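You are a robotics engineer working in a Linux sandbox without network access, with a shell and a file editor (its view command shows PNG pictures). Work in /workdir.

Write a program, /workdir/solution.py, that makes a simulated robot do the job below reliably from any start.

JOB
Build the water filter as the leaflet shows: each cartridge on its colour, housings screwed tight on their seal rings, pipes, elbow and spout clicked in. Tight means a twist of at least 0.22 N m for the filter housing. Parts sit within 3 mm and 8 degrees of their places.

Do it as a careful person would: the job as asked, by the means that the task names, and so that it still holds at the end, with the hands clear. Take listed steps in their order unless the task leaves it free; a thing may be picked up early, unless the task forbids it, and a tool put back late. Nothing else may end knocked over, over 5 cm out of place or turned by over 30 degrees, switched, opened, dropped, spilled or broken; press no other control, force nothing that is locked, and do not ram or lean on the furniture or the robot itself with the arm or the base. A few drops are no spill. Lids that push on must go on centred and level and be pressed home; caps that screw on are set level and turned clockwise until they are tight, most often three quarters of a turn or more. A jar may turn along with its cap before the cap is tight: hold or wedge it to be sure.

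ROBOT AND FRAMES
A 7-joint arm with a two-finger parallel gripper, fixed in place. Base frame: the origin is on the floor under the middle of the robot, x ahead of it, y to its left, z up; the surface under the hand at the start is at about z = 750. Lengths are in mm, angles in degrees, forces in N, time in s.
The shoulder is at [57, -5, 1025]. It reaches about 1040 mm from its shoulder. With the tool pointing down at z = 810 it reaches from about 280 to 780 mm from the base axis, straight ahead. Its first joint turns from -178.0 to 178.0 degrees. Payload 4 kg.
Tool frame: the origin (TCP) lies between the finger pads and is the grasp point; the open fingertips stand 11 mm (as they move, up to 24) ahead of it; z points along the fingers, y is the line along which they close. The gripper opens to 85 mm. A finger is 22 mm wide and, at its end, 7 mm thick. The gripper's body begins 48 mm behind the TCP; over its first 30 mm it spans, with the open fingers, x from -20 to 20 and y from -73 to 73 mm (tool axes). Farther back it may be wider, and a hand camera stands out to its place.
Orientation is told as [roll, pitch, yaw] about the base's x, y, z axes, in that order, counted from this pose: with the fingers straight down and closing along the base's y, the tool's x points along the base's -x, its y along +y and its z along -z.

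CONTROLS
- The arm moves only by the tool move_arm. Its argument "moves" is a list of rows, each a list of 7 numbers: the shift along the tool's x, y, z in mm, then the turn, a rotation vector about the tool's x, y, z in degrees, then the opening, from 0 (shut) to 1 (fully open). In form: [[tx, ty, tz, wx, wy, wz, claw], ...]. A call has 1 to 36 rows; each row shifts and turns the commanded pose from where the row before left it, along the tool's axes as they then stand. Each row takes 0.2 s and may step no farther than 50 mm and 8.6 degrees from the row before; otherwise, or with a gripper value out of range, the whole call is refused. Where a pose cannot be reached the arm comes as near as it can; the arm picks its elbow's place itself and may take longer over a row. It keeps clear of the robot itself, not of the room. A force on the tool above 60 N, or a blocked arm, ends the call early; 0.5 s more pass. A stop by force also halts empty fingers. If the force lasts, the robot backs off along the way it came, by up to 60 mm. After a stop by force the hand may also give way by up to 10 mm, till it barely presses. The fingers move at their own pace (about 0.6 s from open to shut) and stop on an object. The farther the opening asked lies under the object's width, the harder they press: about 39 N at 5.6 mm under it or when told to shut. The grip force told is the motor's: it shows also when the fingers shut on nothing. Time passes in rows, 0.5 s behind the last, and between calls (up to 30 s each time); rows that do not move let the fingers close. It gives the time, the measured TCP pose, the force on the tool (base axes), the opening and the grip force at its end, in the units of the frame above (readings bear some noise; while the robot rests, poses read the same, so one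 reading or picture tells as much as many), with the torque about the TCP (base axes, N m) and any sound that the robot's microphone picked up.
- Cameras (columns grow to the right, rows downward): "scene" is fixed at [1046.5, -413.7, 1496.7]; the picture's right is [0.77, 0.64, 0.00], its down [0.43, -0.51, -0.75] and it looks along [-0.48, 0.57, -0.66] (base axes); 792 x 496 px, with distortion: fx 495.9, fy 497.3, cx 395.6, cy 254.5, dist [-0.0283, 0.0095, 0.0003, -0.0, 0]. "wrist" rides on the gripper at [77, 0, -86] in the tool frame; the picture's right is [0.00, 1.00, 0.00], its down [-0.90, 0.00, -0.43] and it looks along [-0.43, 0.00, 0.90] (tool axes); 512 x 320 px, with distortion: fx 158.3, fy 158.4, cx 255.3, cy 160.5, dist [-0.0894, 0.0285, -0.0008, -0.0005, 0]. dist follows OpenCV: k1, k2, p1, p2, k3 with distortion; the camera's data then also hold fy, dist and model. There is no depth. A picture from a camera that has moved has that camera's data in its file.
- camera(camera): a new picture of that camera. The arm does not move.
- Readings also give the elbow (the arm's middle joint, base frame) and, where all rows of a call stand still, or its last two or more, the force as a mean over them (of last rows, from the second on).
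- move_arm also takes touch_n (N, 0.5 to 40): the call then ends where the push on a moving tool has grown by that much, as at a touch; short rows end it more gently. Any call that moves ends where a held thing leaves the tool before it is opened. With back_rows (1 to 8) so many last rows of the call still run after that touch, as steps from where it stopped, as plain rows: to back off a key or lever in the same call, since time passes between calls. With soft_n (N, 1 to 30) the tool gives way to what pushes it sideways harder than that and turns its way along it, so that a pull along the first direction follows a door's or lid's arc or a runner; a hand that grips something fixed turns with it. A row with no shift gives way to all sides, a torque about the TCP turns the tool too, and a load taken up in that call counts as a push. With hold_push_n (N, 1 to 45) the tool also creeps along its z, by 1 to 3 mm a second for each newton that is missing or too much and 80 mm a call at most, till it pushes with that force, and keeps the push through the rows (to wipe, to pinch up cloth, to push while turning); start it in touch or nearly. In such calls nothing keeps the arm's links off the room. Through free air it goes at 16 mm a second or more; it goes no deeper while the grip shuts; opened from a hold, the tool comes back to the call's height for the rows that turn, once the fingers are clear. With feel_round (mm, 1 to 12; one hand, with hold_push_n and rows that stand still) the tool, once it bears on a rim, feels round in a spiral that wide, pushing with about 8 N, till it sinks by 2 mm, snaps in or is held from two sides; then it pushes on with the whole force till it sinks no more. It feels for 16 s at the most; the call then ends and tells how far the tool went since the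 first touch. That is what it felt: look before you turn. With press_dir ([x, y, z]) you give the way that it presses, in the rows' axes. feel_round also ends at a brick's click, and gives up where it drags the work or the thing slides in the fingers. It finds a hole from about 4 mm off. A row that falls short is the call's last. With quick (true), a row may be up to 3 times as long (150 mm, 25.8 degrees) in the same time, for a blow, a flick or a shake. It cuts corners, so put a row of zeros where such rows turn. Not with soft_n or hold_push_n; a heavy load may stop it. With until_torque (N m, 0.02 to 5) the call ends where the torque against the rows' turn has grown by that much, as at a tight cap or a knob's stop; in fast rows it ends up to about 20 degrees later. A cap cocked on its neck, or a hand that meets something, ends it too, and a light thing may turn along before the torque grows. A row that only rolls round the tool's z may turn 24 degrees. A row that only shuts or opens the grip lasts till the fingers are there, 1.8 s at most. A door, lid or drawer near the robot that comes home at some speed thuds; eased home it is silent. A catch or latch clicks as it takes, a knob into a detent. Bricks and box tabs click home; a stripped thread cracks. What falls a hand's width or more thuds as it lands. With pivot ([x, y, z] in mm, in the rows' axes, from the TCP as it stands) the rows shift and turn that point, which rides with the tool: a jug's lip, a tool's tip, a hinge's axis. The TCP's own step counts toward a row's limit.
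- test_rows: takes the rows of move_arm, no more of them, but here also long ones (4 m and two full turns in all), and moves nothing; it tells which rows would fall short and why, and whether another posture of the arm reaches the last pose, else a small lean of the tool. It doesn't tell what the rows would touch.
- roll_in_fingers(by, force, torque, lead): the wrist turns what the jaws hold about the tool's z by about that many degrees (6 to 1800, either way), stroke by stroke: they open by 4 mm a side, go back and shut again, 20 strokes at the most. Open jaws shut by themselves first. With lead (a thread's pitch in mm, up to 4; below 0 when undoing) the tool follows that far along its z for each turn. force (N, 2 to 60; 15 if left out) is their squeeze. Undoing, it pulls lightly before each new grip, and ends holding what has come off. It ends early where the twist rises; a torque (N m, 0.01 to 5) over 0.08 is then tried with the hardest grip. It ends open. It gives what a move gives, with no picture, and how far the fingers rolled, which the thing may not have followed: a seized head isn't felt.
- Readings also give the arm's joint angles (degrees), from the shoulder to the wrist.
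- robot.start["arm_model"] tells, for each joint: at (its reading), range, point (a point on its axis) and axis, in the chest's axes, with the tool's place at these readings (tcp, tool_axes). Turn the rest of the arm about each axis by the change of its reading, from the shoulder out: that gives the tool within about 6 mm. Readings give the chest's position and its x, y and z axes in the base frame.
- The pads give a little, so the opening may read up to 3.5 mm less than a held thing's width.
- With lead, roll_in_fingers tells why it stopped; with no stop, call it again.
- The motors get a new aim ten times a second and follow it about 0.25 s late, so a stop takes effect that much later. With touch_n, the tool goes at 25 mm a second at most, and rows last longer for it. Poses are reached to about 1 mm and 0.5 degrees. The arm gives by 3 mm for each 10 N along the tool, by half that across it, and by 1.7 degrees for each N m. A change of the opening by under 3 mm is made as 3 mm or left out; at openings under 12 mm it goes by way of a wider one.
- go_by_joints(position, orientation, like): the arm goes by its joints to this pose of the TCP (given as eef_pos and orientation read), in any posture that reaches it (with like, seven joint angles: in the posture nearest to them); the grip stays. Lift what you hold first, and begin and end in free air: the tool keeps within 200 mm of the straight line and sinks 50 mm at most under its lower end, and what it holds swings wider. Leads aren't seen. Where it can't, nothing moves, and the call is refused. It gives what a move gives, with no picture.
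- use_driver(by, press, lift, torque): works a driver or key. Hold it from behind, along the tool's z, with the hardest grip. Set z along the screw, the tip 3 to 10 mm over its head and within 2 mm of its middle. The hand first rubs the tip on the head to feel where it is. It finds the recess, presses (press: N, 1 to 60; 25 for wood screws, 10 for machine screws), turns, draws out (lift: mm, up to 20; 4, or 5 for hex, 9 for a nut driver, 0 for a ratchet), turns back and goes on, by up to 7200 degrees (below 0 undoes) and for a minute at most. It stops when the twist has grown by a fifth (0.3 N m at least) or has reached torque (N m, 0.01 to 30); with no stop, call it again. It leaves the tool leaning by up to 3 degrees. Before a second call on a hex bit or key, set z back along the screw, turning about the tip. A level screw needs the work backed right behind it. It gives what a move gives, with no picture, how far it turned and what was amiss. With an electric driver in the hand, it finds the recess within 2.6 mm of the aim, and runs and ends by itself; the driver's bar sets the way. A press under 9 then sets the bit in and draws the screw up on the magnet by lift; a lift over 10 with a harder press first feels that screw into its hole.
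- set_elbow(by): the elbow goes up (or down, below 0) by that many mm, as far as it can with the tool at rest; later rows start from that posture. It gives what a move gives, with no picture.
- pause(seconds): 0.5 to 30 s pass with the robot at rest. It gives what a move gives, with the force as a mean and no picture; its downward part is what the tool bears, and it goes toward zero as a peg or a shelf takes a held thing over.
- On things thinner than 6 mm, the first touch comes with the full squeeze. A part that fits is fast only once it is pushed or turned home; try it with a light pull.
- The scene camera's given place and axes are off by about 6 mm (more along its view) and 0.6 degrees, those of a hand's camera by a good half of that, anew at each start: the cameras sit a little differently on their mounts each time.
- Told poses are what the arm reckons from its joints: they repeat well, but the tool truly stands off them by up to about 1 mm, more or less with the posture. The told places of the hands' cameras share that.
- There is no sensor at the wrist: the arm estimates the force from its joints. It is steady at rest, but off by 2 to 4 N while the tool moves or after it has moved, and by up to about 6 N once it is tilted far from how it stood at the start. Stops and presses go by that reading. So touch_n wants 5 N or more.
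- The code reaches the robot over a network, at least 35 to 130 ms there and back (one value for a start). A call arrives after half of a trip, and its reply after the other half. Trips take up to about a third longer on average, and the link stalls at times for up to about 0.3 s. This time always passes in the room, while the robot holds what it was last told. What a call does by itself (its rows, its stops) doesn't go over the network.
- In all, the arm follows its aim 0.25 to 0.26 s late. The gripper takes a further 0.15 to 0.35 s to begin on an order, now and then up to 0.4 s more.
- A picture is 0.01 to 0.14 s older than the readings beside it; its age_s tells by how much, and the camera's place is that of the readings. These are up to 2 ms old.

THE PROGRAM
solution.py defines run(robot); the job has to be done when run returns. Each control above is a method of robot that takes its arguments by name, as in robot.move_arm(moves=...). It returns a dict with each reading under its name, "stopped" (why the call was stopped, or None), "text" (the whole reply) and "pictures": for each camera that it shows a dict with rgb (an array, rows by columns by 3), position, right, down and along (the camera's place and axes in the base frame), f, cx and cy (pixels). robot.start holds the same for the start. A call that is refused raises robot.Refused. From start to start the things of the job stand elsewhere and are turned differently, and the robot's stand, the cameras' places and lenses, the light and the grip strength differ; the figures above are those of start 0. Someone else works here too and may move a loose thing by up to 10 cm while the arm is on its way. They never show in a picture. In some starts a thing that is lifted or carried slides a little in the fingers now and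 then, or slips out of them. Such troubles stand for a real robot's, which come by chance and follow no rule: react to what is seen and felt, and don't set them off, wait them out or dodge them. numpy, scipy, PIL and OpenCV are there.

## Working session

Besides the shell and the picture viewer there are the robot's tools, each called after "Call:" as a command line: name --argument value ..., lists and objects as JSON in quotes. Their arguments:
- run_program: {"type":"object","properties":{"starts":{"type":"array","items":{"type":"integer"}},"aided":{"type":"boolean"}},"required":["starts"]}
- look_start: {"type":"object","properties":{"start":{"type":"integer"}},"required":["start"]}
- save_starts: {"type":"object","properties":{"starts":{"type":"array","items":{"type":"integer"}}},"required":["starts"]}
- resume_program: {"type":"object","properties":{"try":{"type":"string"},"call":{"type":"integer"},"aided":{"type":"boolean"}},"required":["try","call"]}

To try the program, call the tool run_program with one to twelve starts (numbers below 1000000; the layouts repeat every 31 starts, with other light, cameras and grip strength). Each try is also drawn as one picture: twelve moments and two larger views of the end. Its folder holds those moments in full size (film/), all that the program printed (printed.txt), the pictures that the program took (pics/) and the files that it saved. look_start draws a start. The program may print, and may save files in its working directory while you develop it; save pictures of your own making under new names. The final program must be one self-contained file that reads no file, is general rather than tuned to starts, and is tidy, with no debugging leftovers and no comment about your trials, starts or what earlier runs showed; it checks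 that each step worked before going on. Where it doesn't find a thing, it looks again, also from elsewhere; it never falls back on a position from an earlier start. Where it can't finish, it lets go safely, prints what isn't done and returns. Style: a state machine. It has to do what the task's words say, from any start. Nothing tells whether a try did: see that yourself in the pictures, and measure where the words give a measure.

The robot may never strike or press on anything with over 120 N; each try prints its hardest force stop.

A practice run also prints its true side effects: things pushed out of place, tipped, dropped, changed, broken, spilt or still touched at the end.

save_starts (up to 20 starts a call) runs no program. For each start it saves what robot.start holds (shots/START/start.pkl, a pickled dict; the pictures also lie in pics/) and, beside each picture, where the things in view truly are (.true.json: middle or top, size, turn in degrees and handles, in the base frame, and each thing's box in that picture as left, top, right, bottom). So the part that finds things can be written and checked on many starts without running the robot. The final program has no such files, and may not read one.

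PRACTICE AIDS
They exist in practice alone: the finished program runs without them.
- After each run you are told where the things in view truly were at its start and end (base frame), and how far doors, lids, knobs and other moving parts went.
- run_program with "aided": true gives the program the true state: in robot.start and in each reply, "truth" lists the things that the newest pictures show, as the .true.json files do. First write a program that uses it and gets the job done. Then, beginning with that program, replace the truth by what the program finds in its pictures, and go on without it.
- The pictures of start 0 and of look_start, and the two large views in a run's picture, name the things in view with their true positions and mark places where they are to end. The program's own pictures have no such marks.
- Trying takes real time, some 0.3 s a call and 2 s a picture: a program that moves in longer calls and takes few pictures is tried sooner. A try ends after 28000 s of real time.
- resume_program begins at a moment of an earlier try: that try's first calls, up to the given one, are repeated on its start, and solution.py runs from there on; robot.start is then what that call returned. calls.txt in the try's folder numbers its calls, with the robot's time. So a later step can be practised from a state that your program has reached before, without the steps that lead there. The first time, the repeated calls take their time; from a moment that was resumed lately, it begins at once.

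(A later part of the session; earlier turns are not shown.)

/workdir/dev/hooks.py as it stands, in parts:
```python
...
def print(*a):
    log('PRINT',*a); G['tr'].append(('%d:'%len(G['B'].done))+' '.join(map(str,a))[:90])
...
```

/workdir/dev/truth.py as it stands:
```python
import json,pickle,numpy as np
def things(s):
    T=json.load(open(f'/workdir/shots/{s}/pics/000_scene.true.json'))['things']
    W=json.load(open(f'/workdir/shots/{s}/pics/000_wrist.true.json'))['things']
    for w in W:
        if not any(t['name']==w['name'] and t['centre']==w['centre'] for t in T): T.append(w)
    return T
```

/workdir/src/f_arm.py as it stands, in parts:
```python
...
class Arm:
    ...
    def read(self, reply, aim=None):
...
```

```bash
cd /workdir; cat src/f_arm.py src/d_view.py
```

```text
# ---------------------------------------------------------------------------------------------- the arm

POINTING_DOWN = np.diag([-1.0, 1.0, -1.0])
ROWS_PER_CALL = 36
SWIVELS = np.array([0, 15, -15, 30, -30, 45, -45, 60, -60])


class Trouble(Exception):
    """A step did not go as planned; the state machine decides what to do next."""


def spin(axis, angles):
    """Rotation matrices about one coordinate axis."""
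    angles = np.radians(np.atleast_1d(angles))
    i, j = (axis + 1) % 3, (axis + 2) % 3
    out = np.zeros((len(angles), 3, 3))
    out[:, axis, axis] = 1
    out[:, i, i] = out[:, j, j] = np.cos(angles)
    out[:, j, i], out[:, i, j] = np.sin(angles), -np.sin(angles)
    return out


class Kinematics:
    """The arm as a ball-jointed shoulder, an elbow and a ball-jointed wrist; good to about 2 degrees."""

    def __init__(self, start):
        model = start['arm_model']
        points = np.array(model['point'])
        self.shoulder = np.array(start['chest position']) + [*points[0, :2], points[1, 2]]
        self.upper, self.fore, self.hand = np.linalg.norm(np.diff([*points[1::2], model['tcp']], axis=0), axis=1)
        self.low, self.high = np.array(model['range']).T
        self.span = self.upper + self.fore - 8

    def stretch(self, T):
        """How far the wrist is from the shoulder."""
        return np.linalg.norm(T[..., :3, 3] - self.hand * T[..., :3, 2] - self.shoulder, axis=-1)

    def within_reach(self, T):
        """The pose, drawn in level toward the robot as far as the arm's length and its wrist's range demand."""
        wrist = T[:3, 3] - self.hand * T[:3, 2] - self.shoulder
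        allowed = np.sqrt(max((self.span - 5) ** 2 - wrist[2] ** 2, 0))
        inward = -heading(bearing(wrist))
        drawn = [shift((max(0.0, np.hypot(*wrist[:2]) - allowed) + more) * inward) @ T for more in range(0, 180, 30)]
        return next((each for each in drawn if self.postures(each)[1].any()), drawn[0])

    def postures(self, T):
        """Joint angles for a pose, one row for each swivel of the elbow; and which rows are within range."""
        distance = self.stretch(T)
        if not 250 < distance < self.span:
            return np.zeros((len(SWIVELS), 7)), np.zeros(len(SWIVELS), bool)
        wrist = T[:3, 3] - self.hand * T[:3, 2] - self.shoulder
        line = wrist / distance
        up = unit(Z - line * line[2])
        along = (self.upper ** 2 - self.fore ** 2 + distance ** 2) / (2 * distance)
        swivel = np.radians(SWIVELS)[:, None]
        elbow = along * line + np.sqrt(self.upper ** 2 - along ** 2) * (np.cos(swivel) * up + np.sin(swivel) * np.cross(line, up))
        frame, joints = np.tile(np.eye(3), (len(SWIVELS), 1, 1)), []
        for link, sense in ((elbow / self.upper, 1), ((wrist - elbow) / self.fore, -1), (T[:3, 2] + 0 * elbow, -1)):
            local = np.einsum('nji,nj->ni', frame, link)
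            swing, bend = np.degrees(np.arctan2(local[:, 1], local[:, 0])), np.degrees(np.arccos(np.clip(local[:, 2], -1, 1)))
            joints += [sense * swing, bend]
            frame = frame @ spin(2, swing) @ spin(1, bend)
        local = T[:3, 0] @ frame
        joints = np.c_[np.transpose(joints), wrap(180 - np.degrees(np.arctan2(local[:, 1], local[:, 0])))]
        margin = np.array([10, 4, 25, 4, 25, 4, 15])
        return joints, ((joints > self.low + margin) & (joints < self.high - margin)).all(1) & (joints[:, 5] > 15)

    def solve(self, *poses):
        """Joint angles for poses that follow each other without the wrist turning over; None if there are none."""
        solved = [self.postures(T) for T in poses]
        joints, good = np.array([s[0] for s in solved]), np.array([s[1] for s in solved]).all(0)
        good &= (np.abs(np.diff(joints, axis=0)) < 120).all((0, 2))
        return joints[:, good.argmax()] if good.any() else None

    def forward(self, joints):
        """The tool's poses for rows of joint angles."""
        q = np.atleast_2d(joints).T
        upper = spin(2, q[0]) @ spin(1, q[1])
        fore = upper @ spin(2, -q[2]) @ spin(1, q[3])
        out = np.tile(np.eye(4), (q.shape[1], 1, 1))
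        out[:, :3, :3] = fore @ spin(2, -q[4]) @ spin(1, q[5]) @ spin(2, 180 - q[6])
        out[:, :3, 3] = self.shoulder + self.upper * upper[..., 2] + self.fore * fore[..., 2] + self.hand * out[:, :3, 2]
        return out


def straight(start, end, step=40.0, angle=7.5):
    """Evenly spaced poses after `start` up to `end`."""
    change = untwist(inverse(start) @ end)
    count = int(max(1, np.ceil(np.linalg.norm(change[:3]) / step), np.ceil(np.linalg.norm(change[3:]) / angle)))
    return [start @ twist(change * k / count) for k in range(1, count + 1)]


def pointing(position, azimuth, lean=0.0):
    """The tool pointing down with its camera toward a bearing, and with its fingers leaning that way."""
    return shift(position) @ turn(Z, azimuth + 180) @ pose(POINTING_DOWN) @ turn(Y, lean)


def raised(T, height):
    return shift(0, 0, height) @ T


def backed(T, distance):
    return T @ shift(0, 0, -distance)


class Arm:
    """Moves the tool through poses and keeps the latest readings.

    `tool` is the measured pose and `aim` the commanded one. At rest in free air the aim is set to the measured pose,
    so that the next move makes up for the arm's standing error.
    """

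    GIVE, BEND = 0.12, 0.2  # mm for each newton: to yield to a force from the side; that the arm bends outward under a push

    def __init__(self, robot):
        self.robot = robot
        self.kinematics = Kinematics(robot.start)
        self.sounds, self.opening, self.borne = '', FULL_WIDTH, 0.0
        self.read(robot.start)

    def read(self, reply, aim=None):
        rotation = Rotation.from_euler('xyz', reply['orientation'], degrees=True).as_matrix()
        self.tool = pose(rotation @ POINTING_DOWN, reply['eef_pos'])
        self.joints = np.array(reply['joint angles'], float)
        self.force = np.array(reply.get('mean force', reply['wrist_force']), float)
        self.torque = np.array(reply['wrist_torque'], float)
        self.width, self.stopped = reply['grip_width'], reply['stopped']
        self.aim = self.tool if aim is None or self.stopped else aim
        self.sounds += str(reply.get('heard', ''))

    def follow(self, poses, rest=0, **options):
        """Pass through the poses and stand still for some rows; tells whether the tool got there unhindered."""
        angle = 25.0 if options.get('quick') else 8.4
        poses = [T for a, b in zip([self.aim, *poses], poses) for T in straight(a, b, 48, angle)] + poses[-1:] * rest
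        while poses:
            chunk, poses = poses[:ROWS_PER_CALL], poses[ROWS_PER_CALL:]
            rows = [[*untwist(inverse(a) @ b).tolist(), self.opening / FULL_WIDTH] for a, b in zip([self.aim, *chunk], chunk)]
            self.read(self.robot.move_arm(moves=rows, **options), chunk[-1])
            miss = untwist(inverse(chunk[-1]) @ self.tool)
            if self.stopped or np.linalg.norm(miss[:3]) > 10 or np.linalg.norm(miss[3:]) > 4:
                self.aim = self.aim if np.linalg.norm(self.force) > 10 else self.tool
                return False
        return True

    def move(self, target, step=40.0, rest=0, **options):
        arrived = self.follow(straight(self.aim, target, step), rest, **options)
        brushed = self.opening > 0 and 'left the tool' in (self.stopped or '')
        return self.follow(straight(self.aim, target, step), rest, **options) if brushed else arrived

    def rise(self, height, **options):
        return self.move(raised(self.aim, height), **options)

    def set_opening(self, width):
        self.opening = float(np.clip(width, 0, FULL_WIDTH))
        self.follow([self.aim])

    def settle(self):
        """Come to rest in free air; returns the force that is read there."""
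        self.read(self.robot.pause(seconds=0.5))
        self.borne = 0.0
        return self.force

    def step_under(self, load, height, push):
        """Step up or down, yield to the load's sideways part, and make up for the arm's bending under a push."""
        aside = self.GIVE * load * [1, 1, 0] * (abs(load[2]) > 2.5) + self.BEND * (self.borne - push) * heading(bearing(self.tool[:3, 3]))
        self.borne = push
        self.move(shift(aside + height * Z) @ self.aim, 4, rest=2)

    def unload(self, free):
        """Yield until the tool hardly presses or pulls."""
        for _ in range(4):
            load = self.force - free
            if abs(load[2]) < 3:
                return
            self.step_under(load, 0.5 * (load[2] - 1), 0.0)

    def sink(self, goal, free, firmest, until):
        """Go down in short steps until the tool is so far above the goal or pushes that hard."""
        heard = len(self.sounds)
        for _ in range(24):
            load = self.force - free
            if self.tool[2, 3] - goal[2, 3] < until or load[2] > firmest or 'snap' in self.sounds[heard:]:
                break
            self.step_under(load, -3, load[2] + 2 if load[2] > 2.5 else 0.0)
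        return self.tool[2, 3] - goal[2, 3] < until

    def rock(self, pivot, radius):
        """Circle round and twist a little, to ease what the tool holds into an opening."""
        circle = [about(pivot, shift(radius * heading(angle)) @ turn(Z, 1.5 * heading(2 * angle)[1])) for angle in range(0, 721, 60)]
        self.follow([T @ self.aim for T in circle] + [self.aim], rest=2)

    def go_by_joints(self, target, joints):
        angles = Rotation.from_matrix(target[:3, :3] @ POINTING_DOWN).as_euler('xyz', degrees=True)
        try:
            self.read(self.robot.go_by_joints(position=target[:3, 3].tolist(), orientation=angles.tolist(), like=joints.tolist()))
        except self.robot.Refused:
            return False
        return not self.stopped


class Eye:
    """The hand camera, with the correction of its mount."""

    def __init__(self, arm):
        self.arm = arm
        self.whites = []
        self.told_mount = inverse(arm.tool) @ View(arm.robot.start['pictures']['wrist'], []).told
        self.correction = np.eye(4)

    @property
    def mount(self):
        return self.told_mount @ self.correction

    def look(self):
        self.arm.settle()
        view = View(self.arm.robot.camera(camera='wrist')['pictures']['wrist'], self.whites)
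        view.width = self.arm.width
        self.place(view)
        return view

    def place(self, view):
        view.pose, view.tool = view.told @ self.correction, view.told @ inverse(self.told_mount)
        mask_hand(view, view.tool, view.width)

    def calibrate(self, views, base):
        """Find the mount's correction and the base's pose together, from views of the base from several sides."""
        slack = np.r_[20, 20, 0.1, 0.05, 0.05, 5, 5, 5, 8, 0.6, 0.6, 0.6, np.tile([0.3] * 3 + [0.04] * 3, len(views))]
        state = np.zeros(len(slack))

        def cameras(state):
            return [view.told @ twist(state[6:12]) @ twist(own) for view, own in zip(views, state[12:].reshape(-1, 6))]

        for reach in (9, 7, 5, 4, 3, 2, 2):
            for view, camera in zip(views, cameras(state)):
                view.pose = camera
            found = [find_edges(view, BASE, base @ twist(state), reach) for view in views]

            def errors(state):
                return np.concatenate([softened(edge_errors(edges, base @ twist(state), camera), reach / 4) * np.sqrt(edges.weights) * 2
                                       for edges, camera in zip(found, cameras(state))] + [state / slack])

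            state = least_squares(errors, state, max_nfev=5, x_scale=slack).x
        self.correction = twist(state[6:12])
        for view in views:
            self.place(view)
        return base @ twist(state)


# ---------------------------------------------------------------------------------------------- pictures

TRAY_TINT, WOOD_TINT = np.array([-0.215, 0.215, -0.60]), np.array([0.095, -0.30, -0.32])


def tints(rgb):
    """Per pixel: log red/green, log blue/green and log brightness."""
    logs = np.log(cv2.GaussianBlur(rgb.astype(np.float32), (0, 0), 0.6) + 4)
    return np.dstack([logs[..., 0] - logs[..., 1], logs[..., 2] - logs[..., 1], logs.mean(2)])


def white_point(tint):
    """The tint that white has in a picture, judged by the tray; None if too little of that shows.

    Whatever the colour cast, the hues of the tray, the table and white things lie the same way to each other.
    """
    pixels = tint[::2, ::2].reshape(-1, 3)
    pixels = pixels[pixels[:, 2] > 3.4]
    hues, casts = KDTree(pixels[::4, :2]), lattice(*[np.linspace(-0.3, 0.3, 31)] * 2, [0])[:, :2]
    counts = [hues.query_ball_point(casts + hue, 0.04, return_length=True) for hue in (TRAY_TINT[:2], WOOD_TINT[:2], (0, 0))]
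    likelihood = np.log(np.array(counts) + 15).T @ [1.5, 1, 1] - (casts ** 2).sum(1) / 0.2 ** 2
    guess = TRAY_TINT[:2] + casts[likelihood.argmax()]
    for width in (0.1, 0.07, 0.05):
        near = pixels[np.linalg.norm(pixels[:, :2] - guess[:2], axis=1) < width]
        if len(near) < 600:
            return None
        guess = np.median(near, axis=0)
    return guess - TRAY_TINT


class View:
    """A picture with its camera model and, per pixel, how well it matches each colour."""

    def __init__(self, picture, whites):
        """whites: the white points of this camera's pictures so far; this one's is added."""
        self.told = pose(np.array([picture['right'], picture['down'], picture['along']]).T, picture['position'])
        self.told[:3, :3] = Rotation.from_matrix(self.told[:3, :3]).as_matrix()
        self.pose = self.told
        self.focus = np.array([picture['f'], picture.get('fy', picture['f'])])
        self.centre = np.array([picture['cx'], picture['cy']])
        self.lens = np.array(picture.get('dist', np.zeros(5)), float)
        self.rgb = np.array(picture['rgb'], np.uint8)
        self.free = np.ones(self.rgb.shape[:2], np.uint8)
        self.screens = []  # (shape, pose) of solids that hide what lies behind them
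        tint = tints(self.rgb)
        own = white_point(tint)
        if own is not None:
            whites.append(own)
        self.white = np.median(whites, axis=0) if whites else np.array([-0.04, 0.03, 5.0])
        if own is not None:
            self.white[2] = (self.white[2] + own[2]) / 2
        red, blue, light = np.moveaxis(tint - self.white.astype(np.float32), 2, 0)
        hue = np.hypot(red, blue + 0.02)
        neutral = ramp(hue, 0.22, 0.12)
        slate = ramp(np.hypot(red - TRAY_TINT[0], blue - TRAY_TINT[1]), 0.14, 0.08)
        wood = ramp(np.hypot(red - WOOD_TINT[0], blue - WOOD_TINT[1]), 0.14, 0.08)
        blend = np.minimum(*(cv2.dilate(cv2.erode(match, np.ones((3, 3))), np.ones((7, 7))) for match in (slate, wood)))  # looks grey
        self.match = {
            WHITE: neutral * ramp(light, -0.85, -0.45),
            PALE: neutral * ramp(light, -1.4, -1.0),
            GREY: neutral * ramp(light, -1.6, -1.3) * ramp(light, -0.15, -0.45),
            BLACK: ramp(hue, 0.27, 0.17) * ramp(light, -0.55, -0.85),
            CHROME: np.maximum(ramp(hue, 0.24, 0.12) * ramp(light, -1.2, -0.7) * (1 - blend), ramp(light, -0.12, 0.1) * (1 - wood)),
            BLUE: ramp(blue, 0.28, 0.42),
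            GREEN: ramp(red, -0.12, -0.28) * ramp(blue, 0.08, -0.08),
            RED: ramp(red, 0.14, 0.32),
            SLATE: slate,
            GROUND: np.maximum(slate, wood),
            SHADE: ramp(light, -0.1, -1.2),
        }

    def project(self, points, camera=None):
        """The pixels of points; those that the lens cannot show land far outside the picture."""
        camera = self.pose if camera is None else camera
        local = (points - camera[:3, 3]) @ camera[:3, :3]
        depth = np.maximum(local[..., 2], 1e-3)
        x, y = np.clip(local[..., 0] / depth, -3, 3), np.clip(local[..., 1] / depth, -3, 3)
        k1, k2, p1, p2, k3 = self.lens
        rr = x * x + y * y
        capped = np.minimum(rr, 3.6)
        scale = 1 + capped * (k1 + capped * (k2 + capped * k3))
        return np.stack([x * scale + 2 * p1 * x * y + p2 * (rr + 2 * x * x),
                         y * scale + 2 * p2 * x * y + p1 * (rr + 2 * y * y)], -1) * self.focus + self.centre

    def rays(self, pixels):
        matrix = np.array([[self.focus[0], 0, self.centre[0]], [0, self.focus[1], self.centre[1]], [0, 0, 1]])
        flat = cv2.undistortPointsIter(np.reshape(pixels, (-1, 1, 2)).astype(float), matrix, self.lens, None, None,
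                                       (cv2.TERM_CRITERIA_COUNT, 12, 0))[:, 0]
        return unit(np.c_[flat, np.ones(len(flat))]) @ self.pose[:3, :3].T

    @staticmethod
    def sample(image, pixels):
        """An image's values at an array (rows, columns, 2) of pixels; zero outside it."""
        return cv2.remap(image, pixels.astype(np.float32), None, cv2.INTER_LINEAR)

    def shows(self, pixels):
        return self.sample(self.free, pixels) > 0

    def without(self, pieces, screens=()):
        """The same view with the pixels left out that convex pieces (arrays of points) cover."""
        view = copy(self)
        view.free, view.screens = self.free.copy(), list(screens)
        for points in pieces:
            points = points[(points - self.pose[:3, 3]) @ self.pose[:3, 2] > 5]
            if len(points):
                outline = cv2.convexHull(np.int32(self.project(points) * 8))
                cv2.fillConvexPoly(view.free, outline, 0, shift=3)
                cv2.polylines(view.free, [outline], True, 0, 2, shift=3)
        return view


# ---------------------------------------------------------------------------------------------- fitting

FAR, NEAR = (6, 5, 4, 3, 2, 2), (4, 3, 2, 2)  # how many pixels away the edges are sought, round after round

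# weights: how clearly an edge was found; contrasts: how well the colours on its two sides can be told apart
Edges = namedtuple('Edges', 'view points pixels normals weights contrasts sections')

# support: the share of the sought edges that was found in place, where those that cannot show count little;
# proof: the same share, where they count fully, only edges with a change of colour are taken as found, and the colours must fit
Fit = namedtuple('Fit', 'pose support proof sought')


def visible_contours(view, shape, T):
    """Points where the shape's colour should end in a view: places, pixels, outward normals, rods and the colours beyond."""
    eye = apply(inverse(T), view.pose[:3, 3])
    pixel_size = np.linalg.norm(eye - shape.middle) / view.focus[0]
    points, tangents, rods = shape.contours(eye, max(2.0 * pixel_size, shape.reach / 40))
    colours = shape.colour[rods]
    depth = np.linalg.norm(points - eye, axis=1)
    aside = unit(np.cross(tangents, points - eye)) * (depth / view.focus[0])[:, None]
    probes = [shape.cast(eye, unit(points + step * aside - eye))[1] for step in (-1.5, -0.4, 0.4, 1.5)]
    keep = (probes[0] == probes[1]) & (probes[2] == probes[3]) & (probes[1] != probes[2])
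    keep &= shape.cast(eye, unit(points - eye))[0] > depth - 3
    for (screen, place), step in product(view.screens, (-1.5, 1.5)):
        relative = inverse(place) @ T
        keep &= screen.cast(apply(relative, eye), unit(points + step * aside - eye) @ relative[:3, :3].T)[0] > depth - 1.5
    flip = probes[2] == colours
    keep &= (flip | (probes[1] == colours)) & (colours < SHADE)
    beyond = np.where(flip, probes[1], probes[2])[keep]
    aside = np.where(flip[:, None], -aside, aside)[keep]
    points, tangents, rods = points[keep], tangents[keep], rods[keep]
    world = apply(T, points)
    pixels = view.project(world)
    along = unit(view.project(apply(T, points + 0.1 * tangents)) - pixels)
    normals = along[:, ::-1] * [1, -1]
    normals *= np.sign(((view.project(apply(T, points + aside)) - pixels) * normals).sum(1))[:, None]
    keep = np.ones(len(points), bool)
    if len(points):
        keep = view.shows(pixels[:, None] + normals[:, None] * [[-2], [2]]).all(1)
    return points[keep], pixels[keep], normals[keep], rods[keep], beyond[keep]


def find_edges(view, shape, T, reach):
    """Search across the shape's expected contours, up to `reach` pixels, for the true ones."""
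    points, pixels, normals, rods, beyond = visible_contours(view, shape, T)
    colours, sections = shape.colour[rods], shape.section[rods]
    if not len(points):
        return Edges(view, points, pixels, normals, np.zeros(0), np.zeros(0), sections)
    steps = np.arange(-2 * reach - 6, 2 * reach + 7) / 2
    lines = pixels[:, None] + steps[None, :, None] * normals[:, None]
    along = normals[:, None, ::-1] * [1, -1]
    image = view.rgb.astype(np.float32) / np.exp(view.white[2])
    profile = sum(view.sample(image, lines + side * along) for side in (-0.8, 0, 0.8)) / 3
    on_white = (colours == CHROME) & (view.sample(view.match[WHITE], lines[:, -8:]).min(1) > 0.6)
    shiny = (colours == CHROME) & ~on_white
    profile[shiny] *= 0.55 / (profile[shiny].mean(2, keepdims=True) + 0.02)  # highlights would outshine the true edges
    change = np.zeros_like(profile)
    change[:, 1:-1] = profile[:, 2:] - profile[:, :-2]
    grey = change.mean(2, keepdims=True)
    slope = np.sqrt(grey[..., 0] ** 2 + 4 * ((change - grey) ** 2).sum(2))
    inside = np.zeros(lines.shape[:2], np.float32)
    for colour in np.unique(colours):
        inside[colours == colour] = view.sample(view.match[colour], lines[colours == colour])
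    if (beyond == SHADE).any():
        inside[beyond == SHADE] = 1 - view.sample(view.match[SHADE], lines[beyond == SHADE])
    if on_white.any():
        inside[on_white] = np.minimum(2 * view.sample(view.match[SHADE], lines[on_white]), 1)
    inner, outer = (cv2.filter2D(inside, -1, np.array([[1] * 4 + [0] * 7], np.float32)[:, ::side] / 4) for side in (1, -1))
    alike = np.minimum(inner, outer)
    score = np.sqrt(slope) * (inner - alike) + 0.3 * np.sqrt(np.maximum(slope - 0.08, 0)) * alike
    mirrors = shiny & (np.abs(shape.axis[rods] @ T[2, :3]) > 0.8)  # upright chrome takes the colours of the ground
    score[mirrors] = np.maximum(score[mirrors], 0.4 * np.sqrt(np.maximum(slope[mirrors] - 0.04, 0)))
    score *= view.shows(lines) * (np.abs(steps) <= reach)
    best = (score * np.exp(-0.5 * (steps / reach) ** 2)).argmax(1)
    rows = np.arange(len(points))
    best = np.clip(best, 3, len(steps) - 4)
    strength = score[rows, best]
    best += slope[rows[:, None], best[:, None] + np.arange(-2, 3)].argmax(1) - 2
    before, peak, after = (slope[rows, best + k] for k in (-1, 0, 1))
    offset = steps[best] + 0.25 * np.clip((before - after) / np.minimum(before - 2 * peak + after, -1e-6), -1, 1)
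    contrasts = ramp(alike[:, len(steps) // 2], 0.9, 0.6)
    return Edges(view, points, pixels + offset[:, None] * normals, normals, ramp(strength, 0.02, 0.15), contrasts, sections)


def edge_errors(edges, T, camera=None):
    return ((edges.view.project(apply(T, edges.points), camera) - edges.pixels) * edges.normals).sum(1)


def softened(errors, scale):
    """Errors whose squares grow only slowly beyond `scale`, so that false edges count little."""
    return np.sign(errors) * scale * np.sqrt(np.log1p((errors / scale) ** 2))


def colour_share(shape, T, views):
    """How much of the shape's picture has the colours that it should have."""
    points, matches = np.vstack(shape.cores), [np.zeros(1)]
    for view in views:
        eye, pixels = apply(inverse(T), view.pose[:3, 3]), view.project(apply(T, points))[None]
        colours = np.where(view.shows(pixels)[0], shape.cast(eye, unit(points - eye))[1], NOTHING)
        matches += [view.sample(view.match[colour], pixels)[0, colours == colour] for colour in set(shape.colour) - {SHADE, CLEAR}]
    return np.concatenate(matches).mean()


def fit_pose(shape, guess, views, slack, reaches=FAR, frame=None, nudge=np.zeros(6)):
    """Fit a shape to its edges in the views.

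    slack tells how far the pose is expected to differ from the guess: shifts along and turns about the axes of
    `frame` (by default level, at the shape's middle). The search begins `nudge` away from the guess.
    """
    frame = shift(apply(guess, shape.middle)) if frame is None else frame
    relative, slack = inverse(frame) @ guess, np.r_[slack, 0.6 if CHROME in shape.colour else 0.15]
    state = np.r_[nudge, 0.0]  # the last entry is how much wider than the shape its picture is, in pixels
    found = []

    def errors(state):
        T = frame @ twist(state) @ relative
        return np.concatenate([edge_errors(edges, T) + state[6] for edges in found])

    for reach in reaches:
        found = [find_edges(view, shape, frame @ twist(state) @ relative, reach) for view in views]
        weights = np.concatenate([edges.weights for edges in found])
        if np.count_nonzero(weights) < 6:
            return Fit(guess, 0.0, 0.0, len(weights))
        for _ in range(3):
            now = errors(state)
            slopes = np.array([(errors(state + step) - now) / 0.05 for step in 0.05 * np.eye(7)]).T
            trust = weights / (1 + (now / (0.25 * reach)) ** 2) / 0.6 ** 2
            stiffness = (slopes.T * trust) @ slopes + np.diag(slack ** -2.0)
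            state = state - np.linalg.solve(stiffness, (slopes.T * trust) @ now + state / slack ** 2)
    sections, contrasts = np.concatenate([edges.sections for edges in found]), np.concatenate([edges.contrasts for edges in found])
    agreeing = np.sqrt(weights) * (np.abs(errors(state)) < 1.0)

    def share(hits, counts):
        """The share of hits, held down by the section that has the fewest."""
        overall = hits.sum() / counts.sum()
        return float(np.sqrt(overall * ((np.bincount(sections, hits) + 3 * overall) / (np.bincount(sections, counts) + 3)).min()))

    T = frame @ twist(state) @ relative
    proof = share(agreeing * contrasts, np.ones(len(agreeing))) * ramp(colour_share(shape, T, views), 0.55, 0.82)
    return Fit(T, share(agreeing, np.maximum(agreeing, 0.25 + 0.75 * contrasts)), proof, len(agreeing))
```

```bash
cd /workdir; cat dev/t18.py dev/vf.py dev/v2.py dev/f.sh dev/lv.py; cat dev/hooks.py | head -120
```

```text
# spout: fits at LOCATE and PICK against the truth
exec(open('/workdir/dev/t16.py').read().split("if __name__=='__main__':\n    for run")[0])
seen=set()
for f in sorted(glob.glob('/workdir/runs/02[0-9]*/log.txt')):
    run=f.split('/')[3]; s=int(run.split('start')[1])%31
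    L=[l for l in open(f).read().split('\n') if '   . ' not in l]
    i=next((k for k,l in enumerate(L) if re.search(r'LOCATE \d+ spout',l)),None)
    if i is None or s==5: continue
    n=int(L[i].split()[2]); vs=[int(l.split()[-1]) for l in L[i:i+12] if ' view ' in l][:2]
    try: b,V=builder(run,n,vs)
    except Exception as e: continue
    if b.part.kind is not SPOUTS: continue
    tr=[t for t in things(s) if 'spout' in t['name']][0]; sc=b.scene
    free=sc.refit(b.part,V); m=sc.measure(b.part,V)
    e=lambda T:(apply(T,SPOUT.middle)-tr['centre']).round(1)
    print(run[:3],'L%d'%s,'free',e(free.pose),'%.0f'%(angle_between(free.pose[:3,2],Z)),'meas',e(m.pose)[2],'%.0f'%(angle_between(m.pose[:3,2],Z)),'true tilt',tr['tilt'],'gap %.1f floor %.1f'%(SPOUT.gap(m.pose,sc.obstacles(b.part)),(lambda k:(k[:,2]-sc.floor(k)).min())(apply(m.pose,SPOUT.skin))),'%.2f %.2f'%(free.support,m.support))
# focused tests, chosen by START//3100: 1 spout only, 2 cartridge drops, 3 housing drops, 4 plug drops, 5 rings only, 6 ring drops
MODE=START//3100; RNG=np.random.default_rng(START)
_fk=Builder.find_kit
def fk(s):
    r=_fk(s)
    keep={1:[12],2:[6,7,8],3:[9,10],4:[0,1,2,12],5:[3,4,5],6:[3,4,5]}.get(MODE)
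    if keep:
        if MODE==1:
            ph=[apply(s.seat_pose(st,st.seating.home),st.kind.shape.skin) for st in s.steps[:3]+s.steps[9:12]]; fx=Scene.fixtures
            s.scene.fixtures=lambda:fx(s.scene)+ph
        s.steps=[s.steps[k] for k in keep]; G['n_steps']=len(keep)
    return r
Builder.find_kit=fk
if MODE: G['hook']=lambda s:not s.steps or G['t']>1500
_tr=Mover.travel
def tr(s,target):
    b=G['B']; key=len(b.done)
    if MODE in(2,3,4,6) and s.load and G['state']=='carry' and key not in G.setdefault('dropped',set()):
        G['dropped'].add(key); share=RNG.choice([0,0.3,0.6,1.0]); room=s.room(); log('DROP',share)
        if share==1: _tr(s,target)
        else:
            s.arm.move(room.overhead(s.arm.tool,s.arm.width,s.load),25)
            if share: _tr(s,room.overhead(shift(share*(target-s.arm.tool)[:3,3]*[1,1,0])@s.arm.tool,s.arm.width,s.load))
        s.arm.set_opening(s.arm.width+12); s.arm.move(raised(s.arm.tool,25)); s.arm.set_opening(0); s.require(True)
    return _tr(s,target)
Mover.travel=tr
wrap_(Builder,'tighten',lambda s,r:log(' tight',r))
def hook(s):
    if G['t']>3200: return True
G['hook']=hook
f () 
{ 
    awk -F'|' -v a=$2 -v b=$3 '$1>=a && $1<=b' runs/$1/log.txt | grep -v "view\|paus" | sed -e 's/stopped in row/STOP/' -e "s/{'touch_n': \([0-9]*\)}/t\1/" -e 's/   *\. / /' -e 's/; the commanded pose.*//' -e 's/the force on the tool changed by as much as was asked/touch/' -e 's/^\([0-9]*\)|[0-9]*/\1/' | cut -c1-${4:-130}
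}
g(){ grep -v "   \. " /workdir/runs/$1/log.txt | awk -v a="$2" '$0~a{p=1} p' | awk '/view/{v=$3; next} {print "v" v, $0}' | grep -v "measure.*0.00/0\|search\| near\| base 0" | sed 's/ real [0-9]*//' | cut -c1-${4:-130} | head -${3:-60}; }
exec(open('/workdir/dev/lib.py').read())
def lv(run,n):
    d=pickle.load(open(f'/workdir/runs/{run}/v/{n}.pkl','rb')); v=mkview(d,d['white'] if int(run[:3])>14 else None); v.n=n; return v
def lscene(run,name):
    d=pickle.load(open(f'/workdir/runs/{run}/v/{name}.pkl','rb')); sc=Scene(); sc.base,sc.tray,sc.leaflet,sc.ground=d['base'],d['tray'],d['leaflet'],d['ground']
    sc.things=[Thing(KINDS[k],T,m) for k,T,m in d['things']]; kin=Kinematics.__new__(Kinematics); kin.__dict__=d['kin']; return sc,kin,(sc.things[d['part']] if d['part'] is not None else None),d
if __name__=='__main__' and len(sys.argv)>2 and sys.argv[1].isdigit():
    # lv.py cols run:n[:half[:x,y,z]] ...   crop round the step's part with its believed pose
    ims=[]
    for a in sys.argv[2:]:
        r,n,*k=a.split(':'); v=lv(r,n); d=v.d
        if k and k[0]=='f': im=cv2.convertScaleAbs(v.rgb[:,:,::-1],alpha=1.3)
        else:
            if 'load' in d: sh,T=KINDS[d['load'][0]].shape,v.tool@d['load'][1]
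            else: kk,T=d['things'][d['part'] or 0]; sh=KINDS[kk].shape
            c=apply(T,sh.middle) if len(k)<2 else np.array(k[1].split(','),float)
            im=overlay(v,[(sh,T)] if len(k)<2 else [],c,float(k[0]) if k else sh.reach*1.6,n=330,gain=1.2)
        cv2.putText(im,a[4:],(5,15),0,0.45,(0,0,255),1); ims.append(im)
    cv2.imwrite('/workdir/dev/z.png',mont(ims,int(sys.argv[1])))


# ======== development hooks (not part of the final program)
import pickle,time,builtins,os,traceback,functools
np.set_printoptions(precision=1,suppress=True,linewidth=220)
LOG=open('log.txt','w'); os.makedirs('v',exist_ok=True); G={'n':0,'t':0,'B':None,'tr':[],'t0':time.time()}
START=int(os.getcwd().split('start')[-1].split('_')[0])
def log(*a): builtins.print('%d|%.0f'%(G.get('calls',0),G['t']),*a,file=LOG,flush=True)
def print(*a):
    log('PRINT',*a); G['tr'].append(('%d:'%len(G['B'].done))+' '.join(map(str,a))[:90])
def f1(v): return '['+' '.join('%.1f'%x for x in v)+']'
def dump_scene(name):
    b=G['B']; sc=b.scene
    pickle.dump(dict(base=sc.base,tray=sc.tray,leaflet=sc.leaflet,ground=sc.ground,things=[(KINDS.index(t.kind),t.pose,t.mounted) for t in sc.things],part=sc.things.index(b.part) if b.part in sc.things else None,done=[sc.things.index(t) for _,t in b.done],
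        order=[KINDS.index(s.kind) for s in b.steps or []],white=np.median(b.eye.whites,axis=0),correction=b.eye.correction,told_mount=b.eye.told_mount,kin=b.arm.kinematics.__dict__),open(f'v/{name}.pkl','wb'))
class Spy:
    def __init__(s,r): s._r=r
    def __getattr__(s,n):
        f=getattr(s._r,n)
        if n in('start','Refused'): return f
        def g(**k):
            r=f(**k); G['calls']=G.get('calls',0)+1
            if n!='camera':
                G['t']=r['t']; o={a:b for a,b in k.items() if a not in('moves','position','orientation','like','press_dir','seconds')}
                log('   .',n[:4],len(k.get('moves',[])),o or '','p',f1(r['eef_pos']),'F',f1(r.get('mean force',r['wrist_force'])),'Mz %.2f w %.1f'%(r['wrist_torque'][2],r['grip_width']),r['stopped'] or '',r.get('heard',''),
                    [l for l in r['text'].split('\n') if 'fe' in l or 'short' in l] if 'feel_round' in k or 'short' in r['text'] else '')
            return r
        return g
def wrap_(cls,name,after):
    f=getattr(cls,name)
    @functools.wraps(f)
    def g(s,*a,**k):
        r=f(s,*a,**k); after(s,r,*a,**k); return r
    setattr(cls,name,g)
def saved(s,v):
    G['n']+=1; v.n=G['n']; d={k:getattr(v,k) for k in('told','pose','tool','width','rgb','focus','centre','lens','white')}; b=G['B']
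    d['state']=G.get('state'); d['base']=b.scene.base; d['things']=[(KINDS.index(t.kind),t.pose) for t in b.scene.things]; d['part']=b.scene.things.index(b.part) if b.part in b.scene.things else None
    if b.mover.load: d['load']=(KINDS.index(b.mover.carried.kind),b.grip)
    pickle.dump(d,open('v/%d.pkl'%v.n,'wb')); log('  view',v.n)
wrap_(Eye,'look',saved)
wrap_(Eye,'calibrate',lambda s,r,*a:log(' cal',untwist(s.correction)))
wrap_(Scene,'measure',lambda s,r,t,*a,**k:(t is G['B'].part or r.support<.55 or k) and log(' measure',t.kind.name,'%.2f/%d'%(r.support,r.sought),'moved',f1(apply(r.pose,t.kind.shape.middle)-t.middle),'at',f1(apply(r.pose,t.kind.shape.middle)),'up',np.round(r.pose[2,:3],2).tolist()))
wrap_(Scene,'refit_base',lambda s,r,*a,**k:log(' base %.2f/%d'%(r.support,r.sought),np.round(untwist(inverse(s.base)@r.pose),2).tolist()))
wrap_(Scene,'search',lambda s,r,k,*a,**kw:log(' search',k.name,a[3:],['%.2f'%f.proof+f1(apply(f.pose,k.shape.middle)) for f in sorted(r,key=lambda f:-f.proof)[:4]]))
wrap_(Builder,'seen_at_seat',lambda s,r,*a:log(' atseat %.2f/%d'%(r.support,r.sought),f1(s.offset(a[0],r.pose))))
_refit=Scene.refit
def refit(s,t,views,slack=(3,3,2,6,6,6),*a,**k):
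    r=_refit(s,t,views,slack,*a,**k)
    if slack[0]==0.7: log(' near %.2f/%d'%(r.support,r.sought),f1(apply(r.pose,t.kind.shape.middle)-t.middle))
    return r
Scene.refit=refit
_fp=fit_pose
def fit_pose(shape,guess,views,slack,*a,**k):
    r=_fp(shape,guess,views,slack,*a,**k)
    if slack is HELD or slack is HELD_SHINY or slack is SLID or slack is FALLEN: G.setdefault('fits',[]).append((r.support,r.sought))
    return r
_ex=Builder.examine_load
def ex(s,*a):
    g=s.grip; n0=G['n']; G['fits']=[]; v=_ex(s,*a); P=shift(0,0,fingertip(s.arm.width)-6); F=G['fits']
    log(' inhand %.2f/%d'%F[0],'loose %.2f'%max(F[1:15])[0] if F[1:] else '','again %.2f %.2f'%(F[-2][0],F[-1][0]) if G['n']>n0+1 else '','SLID' if g is not s.grip else '',f1(untwist(inverse(P)@s.mover.load.pose@inverse(g)@P))); return v
Builder.examine_load=ex
def planned(s,tr,*a):
    dump_scene('plan%d'%G['n'])
    if tr.thing is None: return log(' plan NONE')
    A=tr.thing.pose@tr.twin@tr.grasp.pose; B=tr.place.pose@tr.grasp.pose
    log(' plan',tr.thing.kind.name,'seat yaw %d'%wrap(bearing(tr.place.pose[:3,0])-bearing(s.scene.base[:3,0])) if tr.place.seat else 'park','cost %.1f w%d gc%.1f lean %d>%d'%(tr.cost,tr.grasp.width,tr.grasp.cost,angle_between(A[:3,2],-Z),angle_between(B[:3,2],-Z)),'r %d>%d'%(np.hypot(*A[:2,3]),np.hypot(*B[:2,3])))
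wrap_(Planner,'plan',planned)
for st in State:
    if hasattr(Builder,st.name.lower()):
        def mk(n,f):
            def g(s):
                G['state']=n; log(n.upper(),len(s.done),s.step.kind.name if s.steps else '','real %d'%(time.time()-G['t0']))
                if n=='next_step':
                    dump_scene('step%d'%len(s.done))
                    if 'hook' in G and G['hook'](s): return State.END
                return f(s)
            return g
        setattr(Builder,st.name.lower(),mk(st.name.lower(),getattr(Builder,st.name.lower())))
def run(robot):
    b=G['B']=Builder(Spy(robot))
    try: b.run()
    except Exception: log(traceback.format_exc()); builtins.print(traceback.format_exc()[-600:])
    builtins.print('done %d t=%d real=%d'%(len(b.done),G['t'],time.time()-G['t0']),' | '.join(G['tr']))
```

```bash
cd /workdir; cat dev/t16.py | head -30; python3 dev/t18.py 2>&1 | cut -c1-150; . dev/f.sh; g 025_start3101 "LOCATE 0 spout" 70 140
```

```text
exec(open('/workdir/dev/lv.py').read().split("if __name__")[0])
import glob,re
def cases(kind,pats,state='CHECK'):
    for f in sorted(sum([glob.glob(f'/workdir/runs/{p}*/log.txt') for p in pats],[])):
        run=f.split('/')[3]; L=[l for l in open(f).read().split('\n') if '   . ' not in l]; prev=''
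        for i,l in enumerate(L):
            m=re.search(r'\d ([A-Z_]{4,}) (\d+) (.*) real',l)
            if not m: continue
            if m.group(1)==state and kind in m.group(3):
                j=next(k for k in range(i,len(L)) if 'atseat' in L[k] or 'PRINT' in L[k])
                yield run,prev,int(m.group(2)),[int(x.split()[-1]) for x in L[i:j] if ' view ' in x],L[j]
            prev=m.group(1)
def builder(run,n,views):
    sc,kin,_,d=lscene(run,f'step{n}'); V=[lv(run,k) for k in views]; dd=V[-1].d
    sc.base=dd['base']; sc.things=[Thing(KINDS[k],T) for k,T in dd['things']]
    b=Builder.__new__(Builder); b.scene=sc; b.part=sc.things[dd['part']]
    fit=sc.refit_base(V)
    if fit.support>LIKELY: sc.base=fit.pose
    return b,V
if __name__=='__main__':
    for run,prev,n,views,line in cases('spout',sys.argv[1:]):
        b,V=builder(run,n,views); st=Step(SPOUTS,OUTLET,PLUGGED); t0=time.time()
        fit=b.seen_at_seat(st,b.part,V)
        print(run[:3],run[9:],prev[:4],views[0],'%.2f'%fit.support,b.offset(st,fit.pose).round(1),'| was',line.split('atseat')[-1][:44],'t%.0f'%(time.time()-t0),flush=True)
021 L3 free [ 2.2 -2.5  2.6] 93 meas 2.6 93 true tilt 93 gap -0.5 floor 2.0 0.81 0.81
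022 L0 free [1.8 1.6 0.5] 84 meas -0.0 84 true tilt 85 gap 2.4 floor 0.0 0.78 0.78
022 L14 free [ 1.1  2.7 -0.5] 86 meas -1.7 86 true tilt 87 gap 1.1 floor 0.1 0.57 0.61
022 L24 free [1.9 0.7 1.3] 92 meas 0.2 92 true tilt 94 gap 4.6 floor 0.0 0.73 0.75
023 L1 free [-0.6  1.3 -0.4] 83 meas -1.3 83 true tilt 84 gap 0.8 floor 0.0 0.81 0.82
023 L3 free [ 3.  -0.4  1.7] 93 meas 1.7 93 true tilt 93 gap 4.1 floor 1.1 0.76 0.76
023 L8 free [ 0.9 -0.7  2.5] 90 meas 2.5 90 true tilt 88 gap 2.3 floor 4.7 0.67 0.67
023 L9 free [-0.  -0.7  1.5] 93 meas 2.0 93 true tilt 90 gap 3.1 floor -0.0 0.70 0.70
023 L16 free [-0.1 -2.4  3.3] 95 meas 3.3 95 true tilt 93 gap 2.4 floor -0.0 0.71 0.71
023 L17 free [ 1.7  0.8 -0.5] 84 meas -0.8 84 true tilt 84 gap 1.6 floor 0.0 0.73 0.74
023 L21 free [-2.6 -0.8  1.5] 92 meas 1.1 92 true tilt 91 gap 2.4 floor 0.0 0.68 0.68
023 L26 free [1.5 0.3 0.5] 95 meas 1.2 95 true tilt 94 gap 3.9 floor -0.0 0.70 0.70
024 L2 free [ 0.1 -2.2  0.9] 91 meas 1.9 91 true tilt 93 gap 6.6 floor 0.0 0.67 0.69
024 L3 free [ 0.9 -1.   2.3] 93 meas 2.3 93 true tilt 93 gap 3.5 floor 2.5 0.73 0.73
024 L4 free [-1.5  1.8  1.2] 88 meas -0.8 88 true tilt 89 gap 1.6 floor -0.0 0.77 0.77
024 L7 free [-0.1  1.6 -0.4] 89 meas -0.4 89 true tilt 89 gap 0.9 floor 1.8 0.81 0.81
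024 L10 free [-2.   0.1  0.6] 100 meas 1.9 101 true tilt 99 gap 4.3 floor -0.2 0.62 0.62
024 L11 free [-2.1 -1.1  2.4] 94 meas 2.4 94 true tilt 93 gap 3.5 floor 1.9 0.73 0.73
024 L12 free [0.8 1.3 0.4] 87 meas -0.9 87 true tilt 87 gap 1.2 floor 0.1 0.65 0.66
024 L13 free [ 0.4  3.  -0.4] 86 meas 0.5 86 true tilt 88 gap 5.4 floor 0.1 0.78 0.78
025 L1 free [-1.5  0.5  0.5] 83 meas -1.9 83 true tilt 84 gap 1.0 floor -0.0 0.72 0.73
025 L2 free [-0.3 -1.9  1. ] 93 meas 0.6 93 true tilt 93 gap 2.9 floor 0.0 0.72 0.72
025 L3 free [ 1.3 -0.4  2.5] 93 meas 2.5 93 true tilt 93 gap -0.3 floor 2.0 0.72 0.72
025 L4 free [-2.3  1.3  2. ] 88 meas 2.0 88 true tilt 89 gap 2.3 floor 3.3 0.72 0.72
025 L22 free [ 1.2 -0.1  1.2] 89 meas 1.2 89 true tilt 90 gap 2.3 floor 6.5 0.58 0.58
025 L16 free [-0.1 -1.4  3.3] 94 meas 3.3 94 true tilt 93 gap 1.3 floor 1.6 0.73 0.73
v 49|69 LOCATE 0 spout
v18 56|96  measure spout 0.76/285 moved [0.9 -0.3 -3.5] at [854.1 238.2 761.4] up [-0.97, 0.21, 0.12]
v18 56|96 PLAN 0 spout
v18 56|96  plan housing park cost 29.5 w33 gc0.0 lean 9>9 r 791>712
v18 56|96 PICK 0 spout
v19 61|122  measure housing 0.97/232 moved [-0.0 -0.0 0.0] at [779.9 153.7 818.3] up [-0.0, 0.0, 1.0]
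v19 66|129 CARRY 0 spout
v20 68|130  inhand 0.99/49    [0.8 0.0 0.6 0.7 -0.1 0.5]
v20 71|145 SET_DOWN 0 spout
v21 73|146  inhand 1.00/49    [-0.0 0.1 0.2 -0.1 -0.9 0.1]
v21 82|157 LOCATE 0 spout
v23 89|166  measure spout 0.75/289 moved [-0.2 -0.2 0.4] at [853.9 238.0 761.8] up [-0.97, 0.22, 0.13]
v23 89|166 PLAN 0 spout
v23 89|166  plan spout park cost 31.1 w10 gc6.9 lean 44>44 r 891>557
v23 89|166 PICK 0 spout
v24 95|198  measure spout 0.76/424 moved [-0.1 0.5 0.1] at [853.8 238.5 761.8] up [-0.99, 0.13, 0.1]
v24 100|204 PRINT PICK: the fingers closed to 0 mm, not on the spout
v24 100|204 RECOVER 0 spout
v24 101|205 SURVEY 0 spout
v34 133|241 NEXT_STEP 0 spout
v34 133|241 LOCATE 0 spout
v36 140|250  measure spout 0.78/297 moved [-0.5 -0.1 0.1] at [850.4 240.3 763.1] up [-0.97, 0.23, 0.07]
v36 140|250 PLAN 0 spout
v36 140|250  plan spout park cost 31.4 w10 gc2.7 lean 25>25 r 895>623
v36 140|250 PICK 0 spout
v37 146|284  measure spout 0.65/476 moved [-0.3 0.8 -0.5] at [850.0 241.1 762.6] up [-0.97, 0.22, 0.08]
v37 148|287 PRINT PICK: a move ended early: stopped in row 3: the force on the tool changed by as much as was asked; the commanded pose now 
v37 148|287 RECOVER 0 spout
v37 149|289 SURVEY 0 spout
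v47 181|324 NEXT_STEP 0 spout
v47 181|324 LOCATE 0 spout
v49 188|334  measure spout 0.76/297 moved [-1.0 0.3 0.0] at [850.4 240.2 763.0] up [-0.97, 0.22, 0.06]
v49 188|334 PLAN 0 spout
v49 188|334  plan spout park cost 37.7 w10 gc2.7 lean 25>25 r 895>626
v49 188|334 PICK 0 spout
v50 194|366  measure spout 0.70/486 moved [0.3 0.5 -1.7] at [850.7 240.7 761.3] up [-0.99, 0.13, 0.04]
v50 194|366 PLAN 0 spout
v50 194|366  plan housing park cost 34.0 w33 gc0.0 lean 0>0 r 676>662
v50 194|366 PICK 0 spout
v51 199|394  measure housing 0.85/119 moved [0.6 -0.1 -0.0] at [666.2 121.2 818.2] up [0.0, 0.0, 1.0]
v51 204|401 CARRY 0 spout
v52 206|402  inhand 0.92/69    [0.9 0.2 -0.2 0.1 0.2 -0.0]
v52 209|415 SET_DOWN 0 spout
v53 211|416  inhand 0.97/69    [-0.1 0.1 0.4 0.2 0.1 0.0]
v53 221|428 LOCATE 0 spout
v55 228|436  measure spout 0.84/297 moved [-0.4 -0.6 1.9] at [850.3 240.1 763.3] up [-0.97, 0.22, 0.06]
v55 228|436 PLAN 0 spout
v55 228|436  plan spout park cost 27.3 w10 gc2.7 lean 25>25 r 895>662
v55 228|436 PICK 0 spout
v56 234|469  measure spout 0.70/473 moved [-0.1 1.0 -1.9] at [850.2 241.2 761.4] up [-0.98, 0.17, 0.07]
v56 234|469 PLAN 0 spout
v56 234|469  plan NONE
v56 234|469 PRINT PLAN: the spout cannot be taken
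v56 234|469 RECOVER 0 spout
v56 235|491 SURVEY 0 spout
v66 267|527 NEXT_STEP 0 spout
v66 267|527 LOCATE 0 spout
v68 274|535  measure spout 0.81/298 moved [-1.0 0.1 0.6] at [850.5 240.2 763.5] up [-0.97, 0.23, 0.06]
v68 274|535 PLAN 0 spout
v68 274|535  plan spout park cost 25.0 w10 gc2.7 lean 25>25 r 895>662
v68 274|535 PICK 0 spout
v69 280|568  measure spout 0.70/482 moved [-0.2 0.7 -1.4] at [850.3 240.9 762.1] up [-0.98, 0.17, 0.05]
v69 280|568 PLAN 0 spout
v69 280|568  plan spout park cost 25.2 w10 gc3.4 lean 25>25 r 894>661
v69 280|568 PICK 0 spout
v70 286|598  measure spout 0.68/676 moved [0.1 0.2 -0.4] at [850.4 241.1 761.7] up [-0.99, 0.13, 0.04]
v70 291|605 PRINT PICK: the fingers closed to 0 mm, not on the spout
v70 291|605 RECOVER 0 spout
v70 292|606 SURVEY 0 spout
v80 324|640 NEXT_STEP 0 spout
```

```bash
cd /workdir; python3 dev/lv.py 3 025_start3101:22:110 025_start3101:23:110 025_start3101:24:110 025_start3101:37:110 025_start3101:55:110 025_start3101:70:110; python3 - <<'E'
import json,glob
exec(open('/workdir/dev/truth.py').read())
for t in things(1):
    if 'spout' in t['name'] or 'tray' in t['name'] or 'base' in t['name']: print(t)
E
```

```text
{'name': 'filter base', 'centre': [658.0, 359.0, 781.0], 'size': [310.0, 128.0, 53.0], 'yaw': 133.0, 'tilt': 0, 'foot_top_z': [755.0, 808.0], 'box': [412, 249, 519, 391]}
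{'name': 'filter spout', 'centre': [855.0, 238.0, 763.0], 'size': [20.0, 65.0, 144.0], 'yaw': 5.0, 'tilt': 84, 'foot_top_z': [738.0, 788.0], 'box': [510, 379, 552, 456]}
{'name': 'filter kit tray', 'centre': [552.0, 357.0, 770.0], 'size': [740.0, 320.0, 41.0], 'yaw': -47.0, 'tilt': 0, 'foot_top_z': [750.0, 791.0], 'box': [323, 188, 558, 491]}
```

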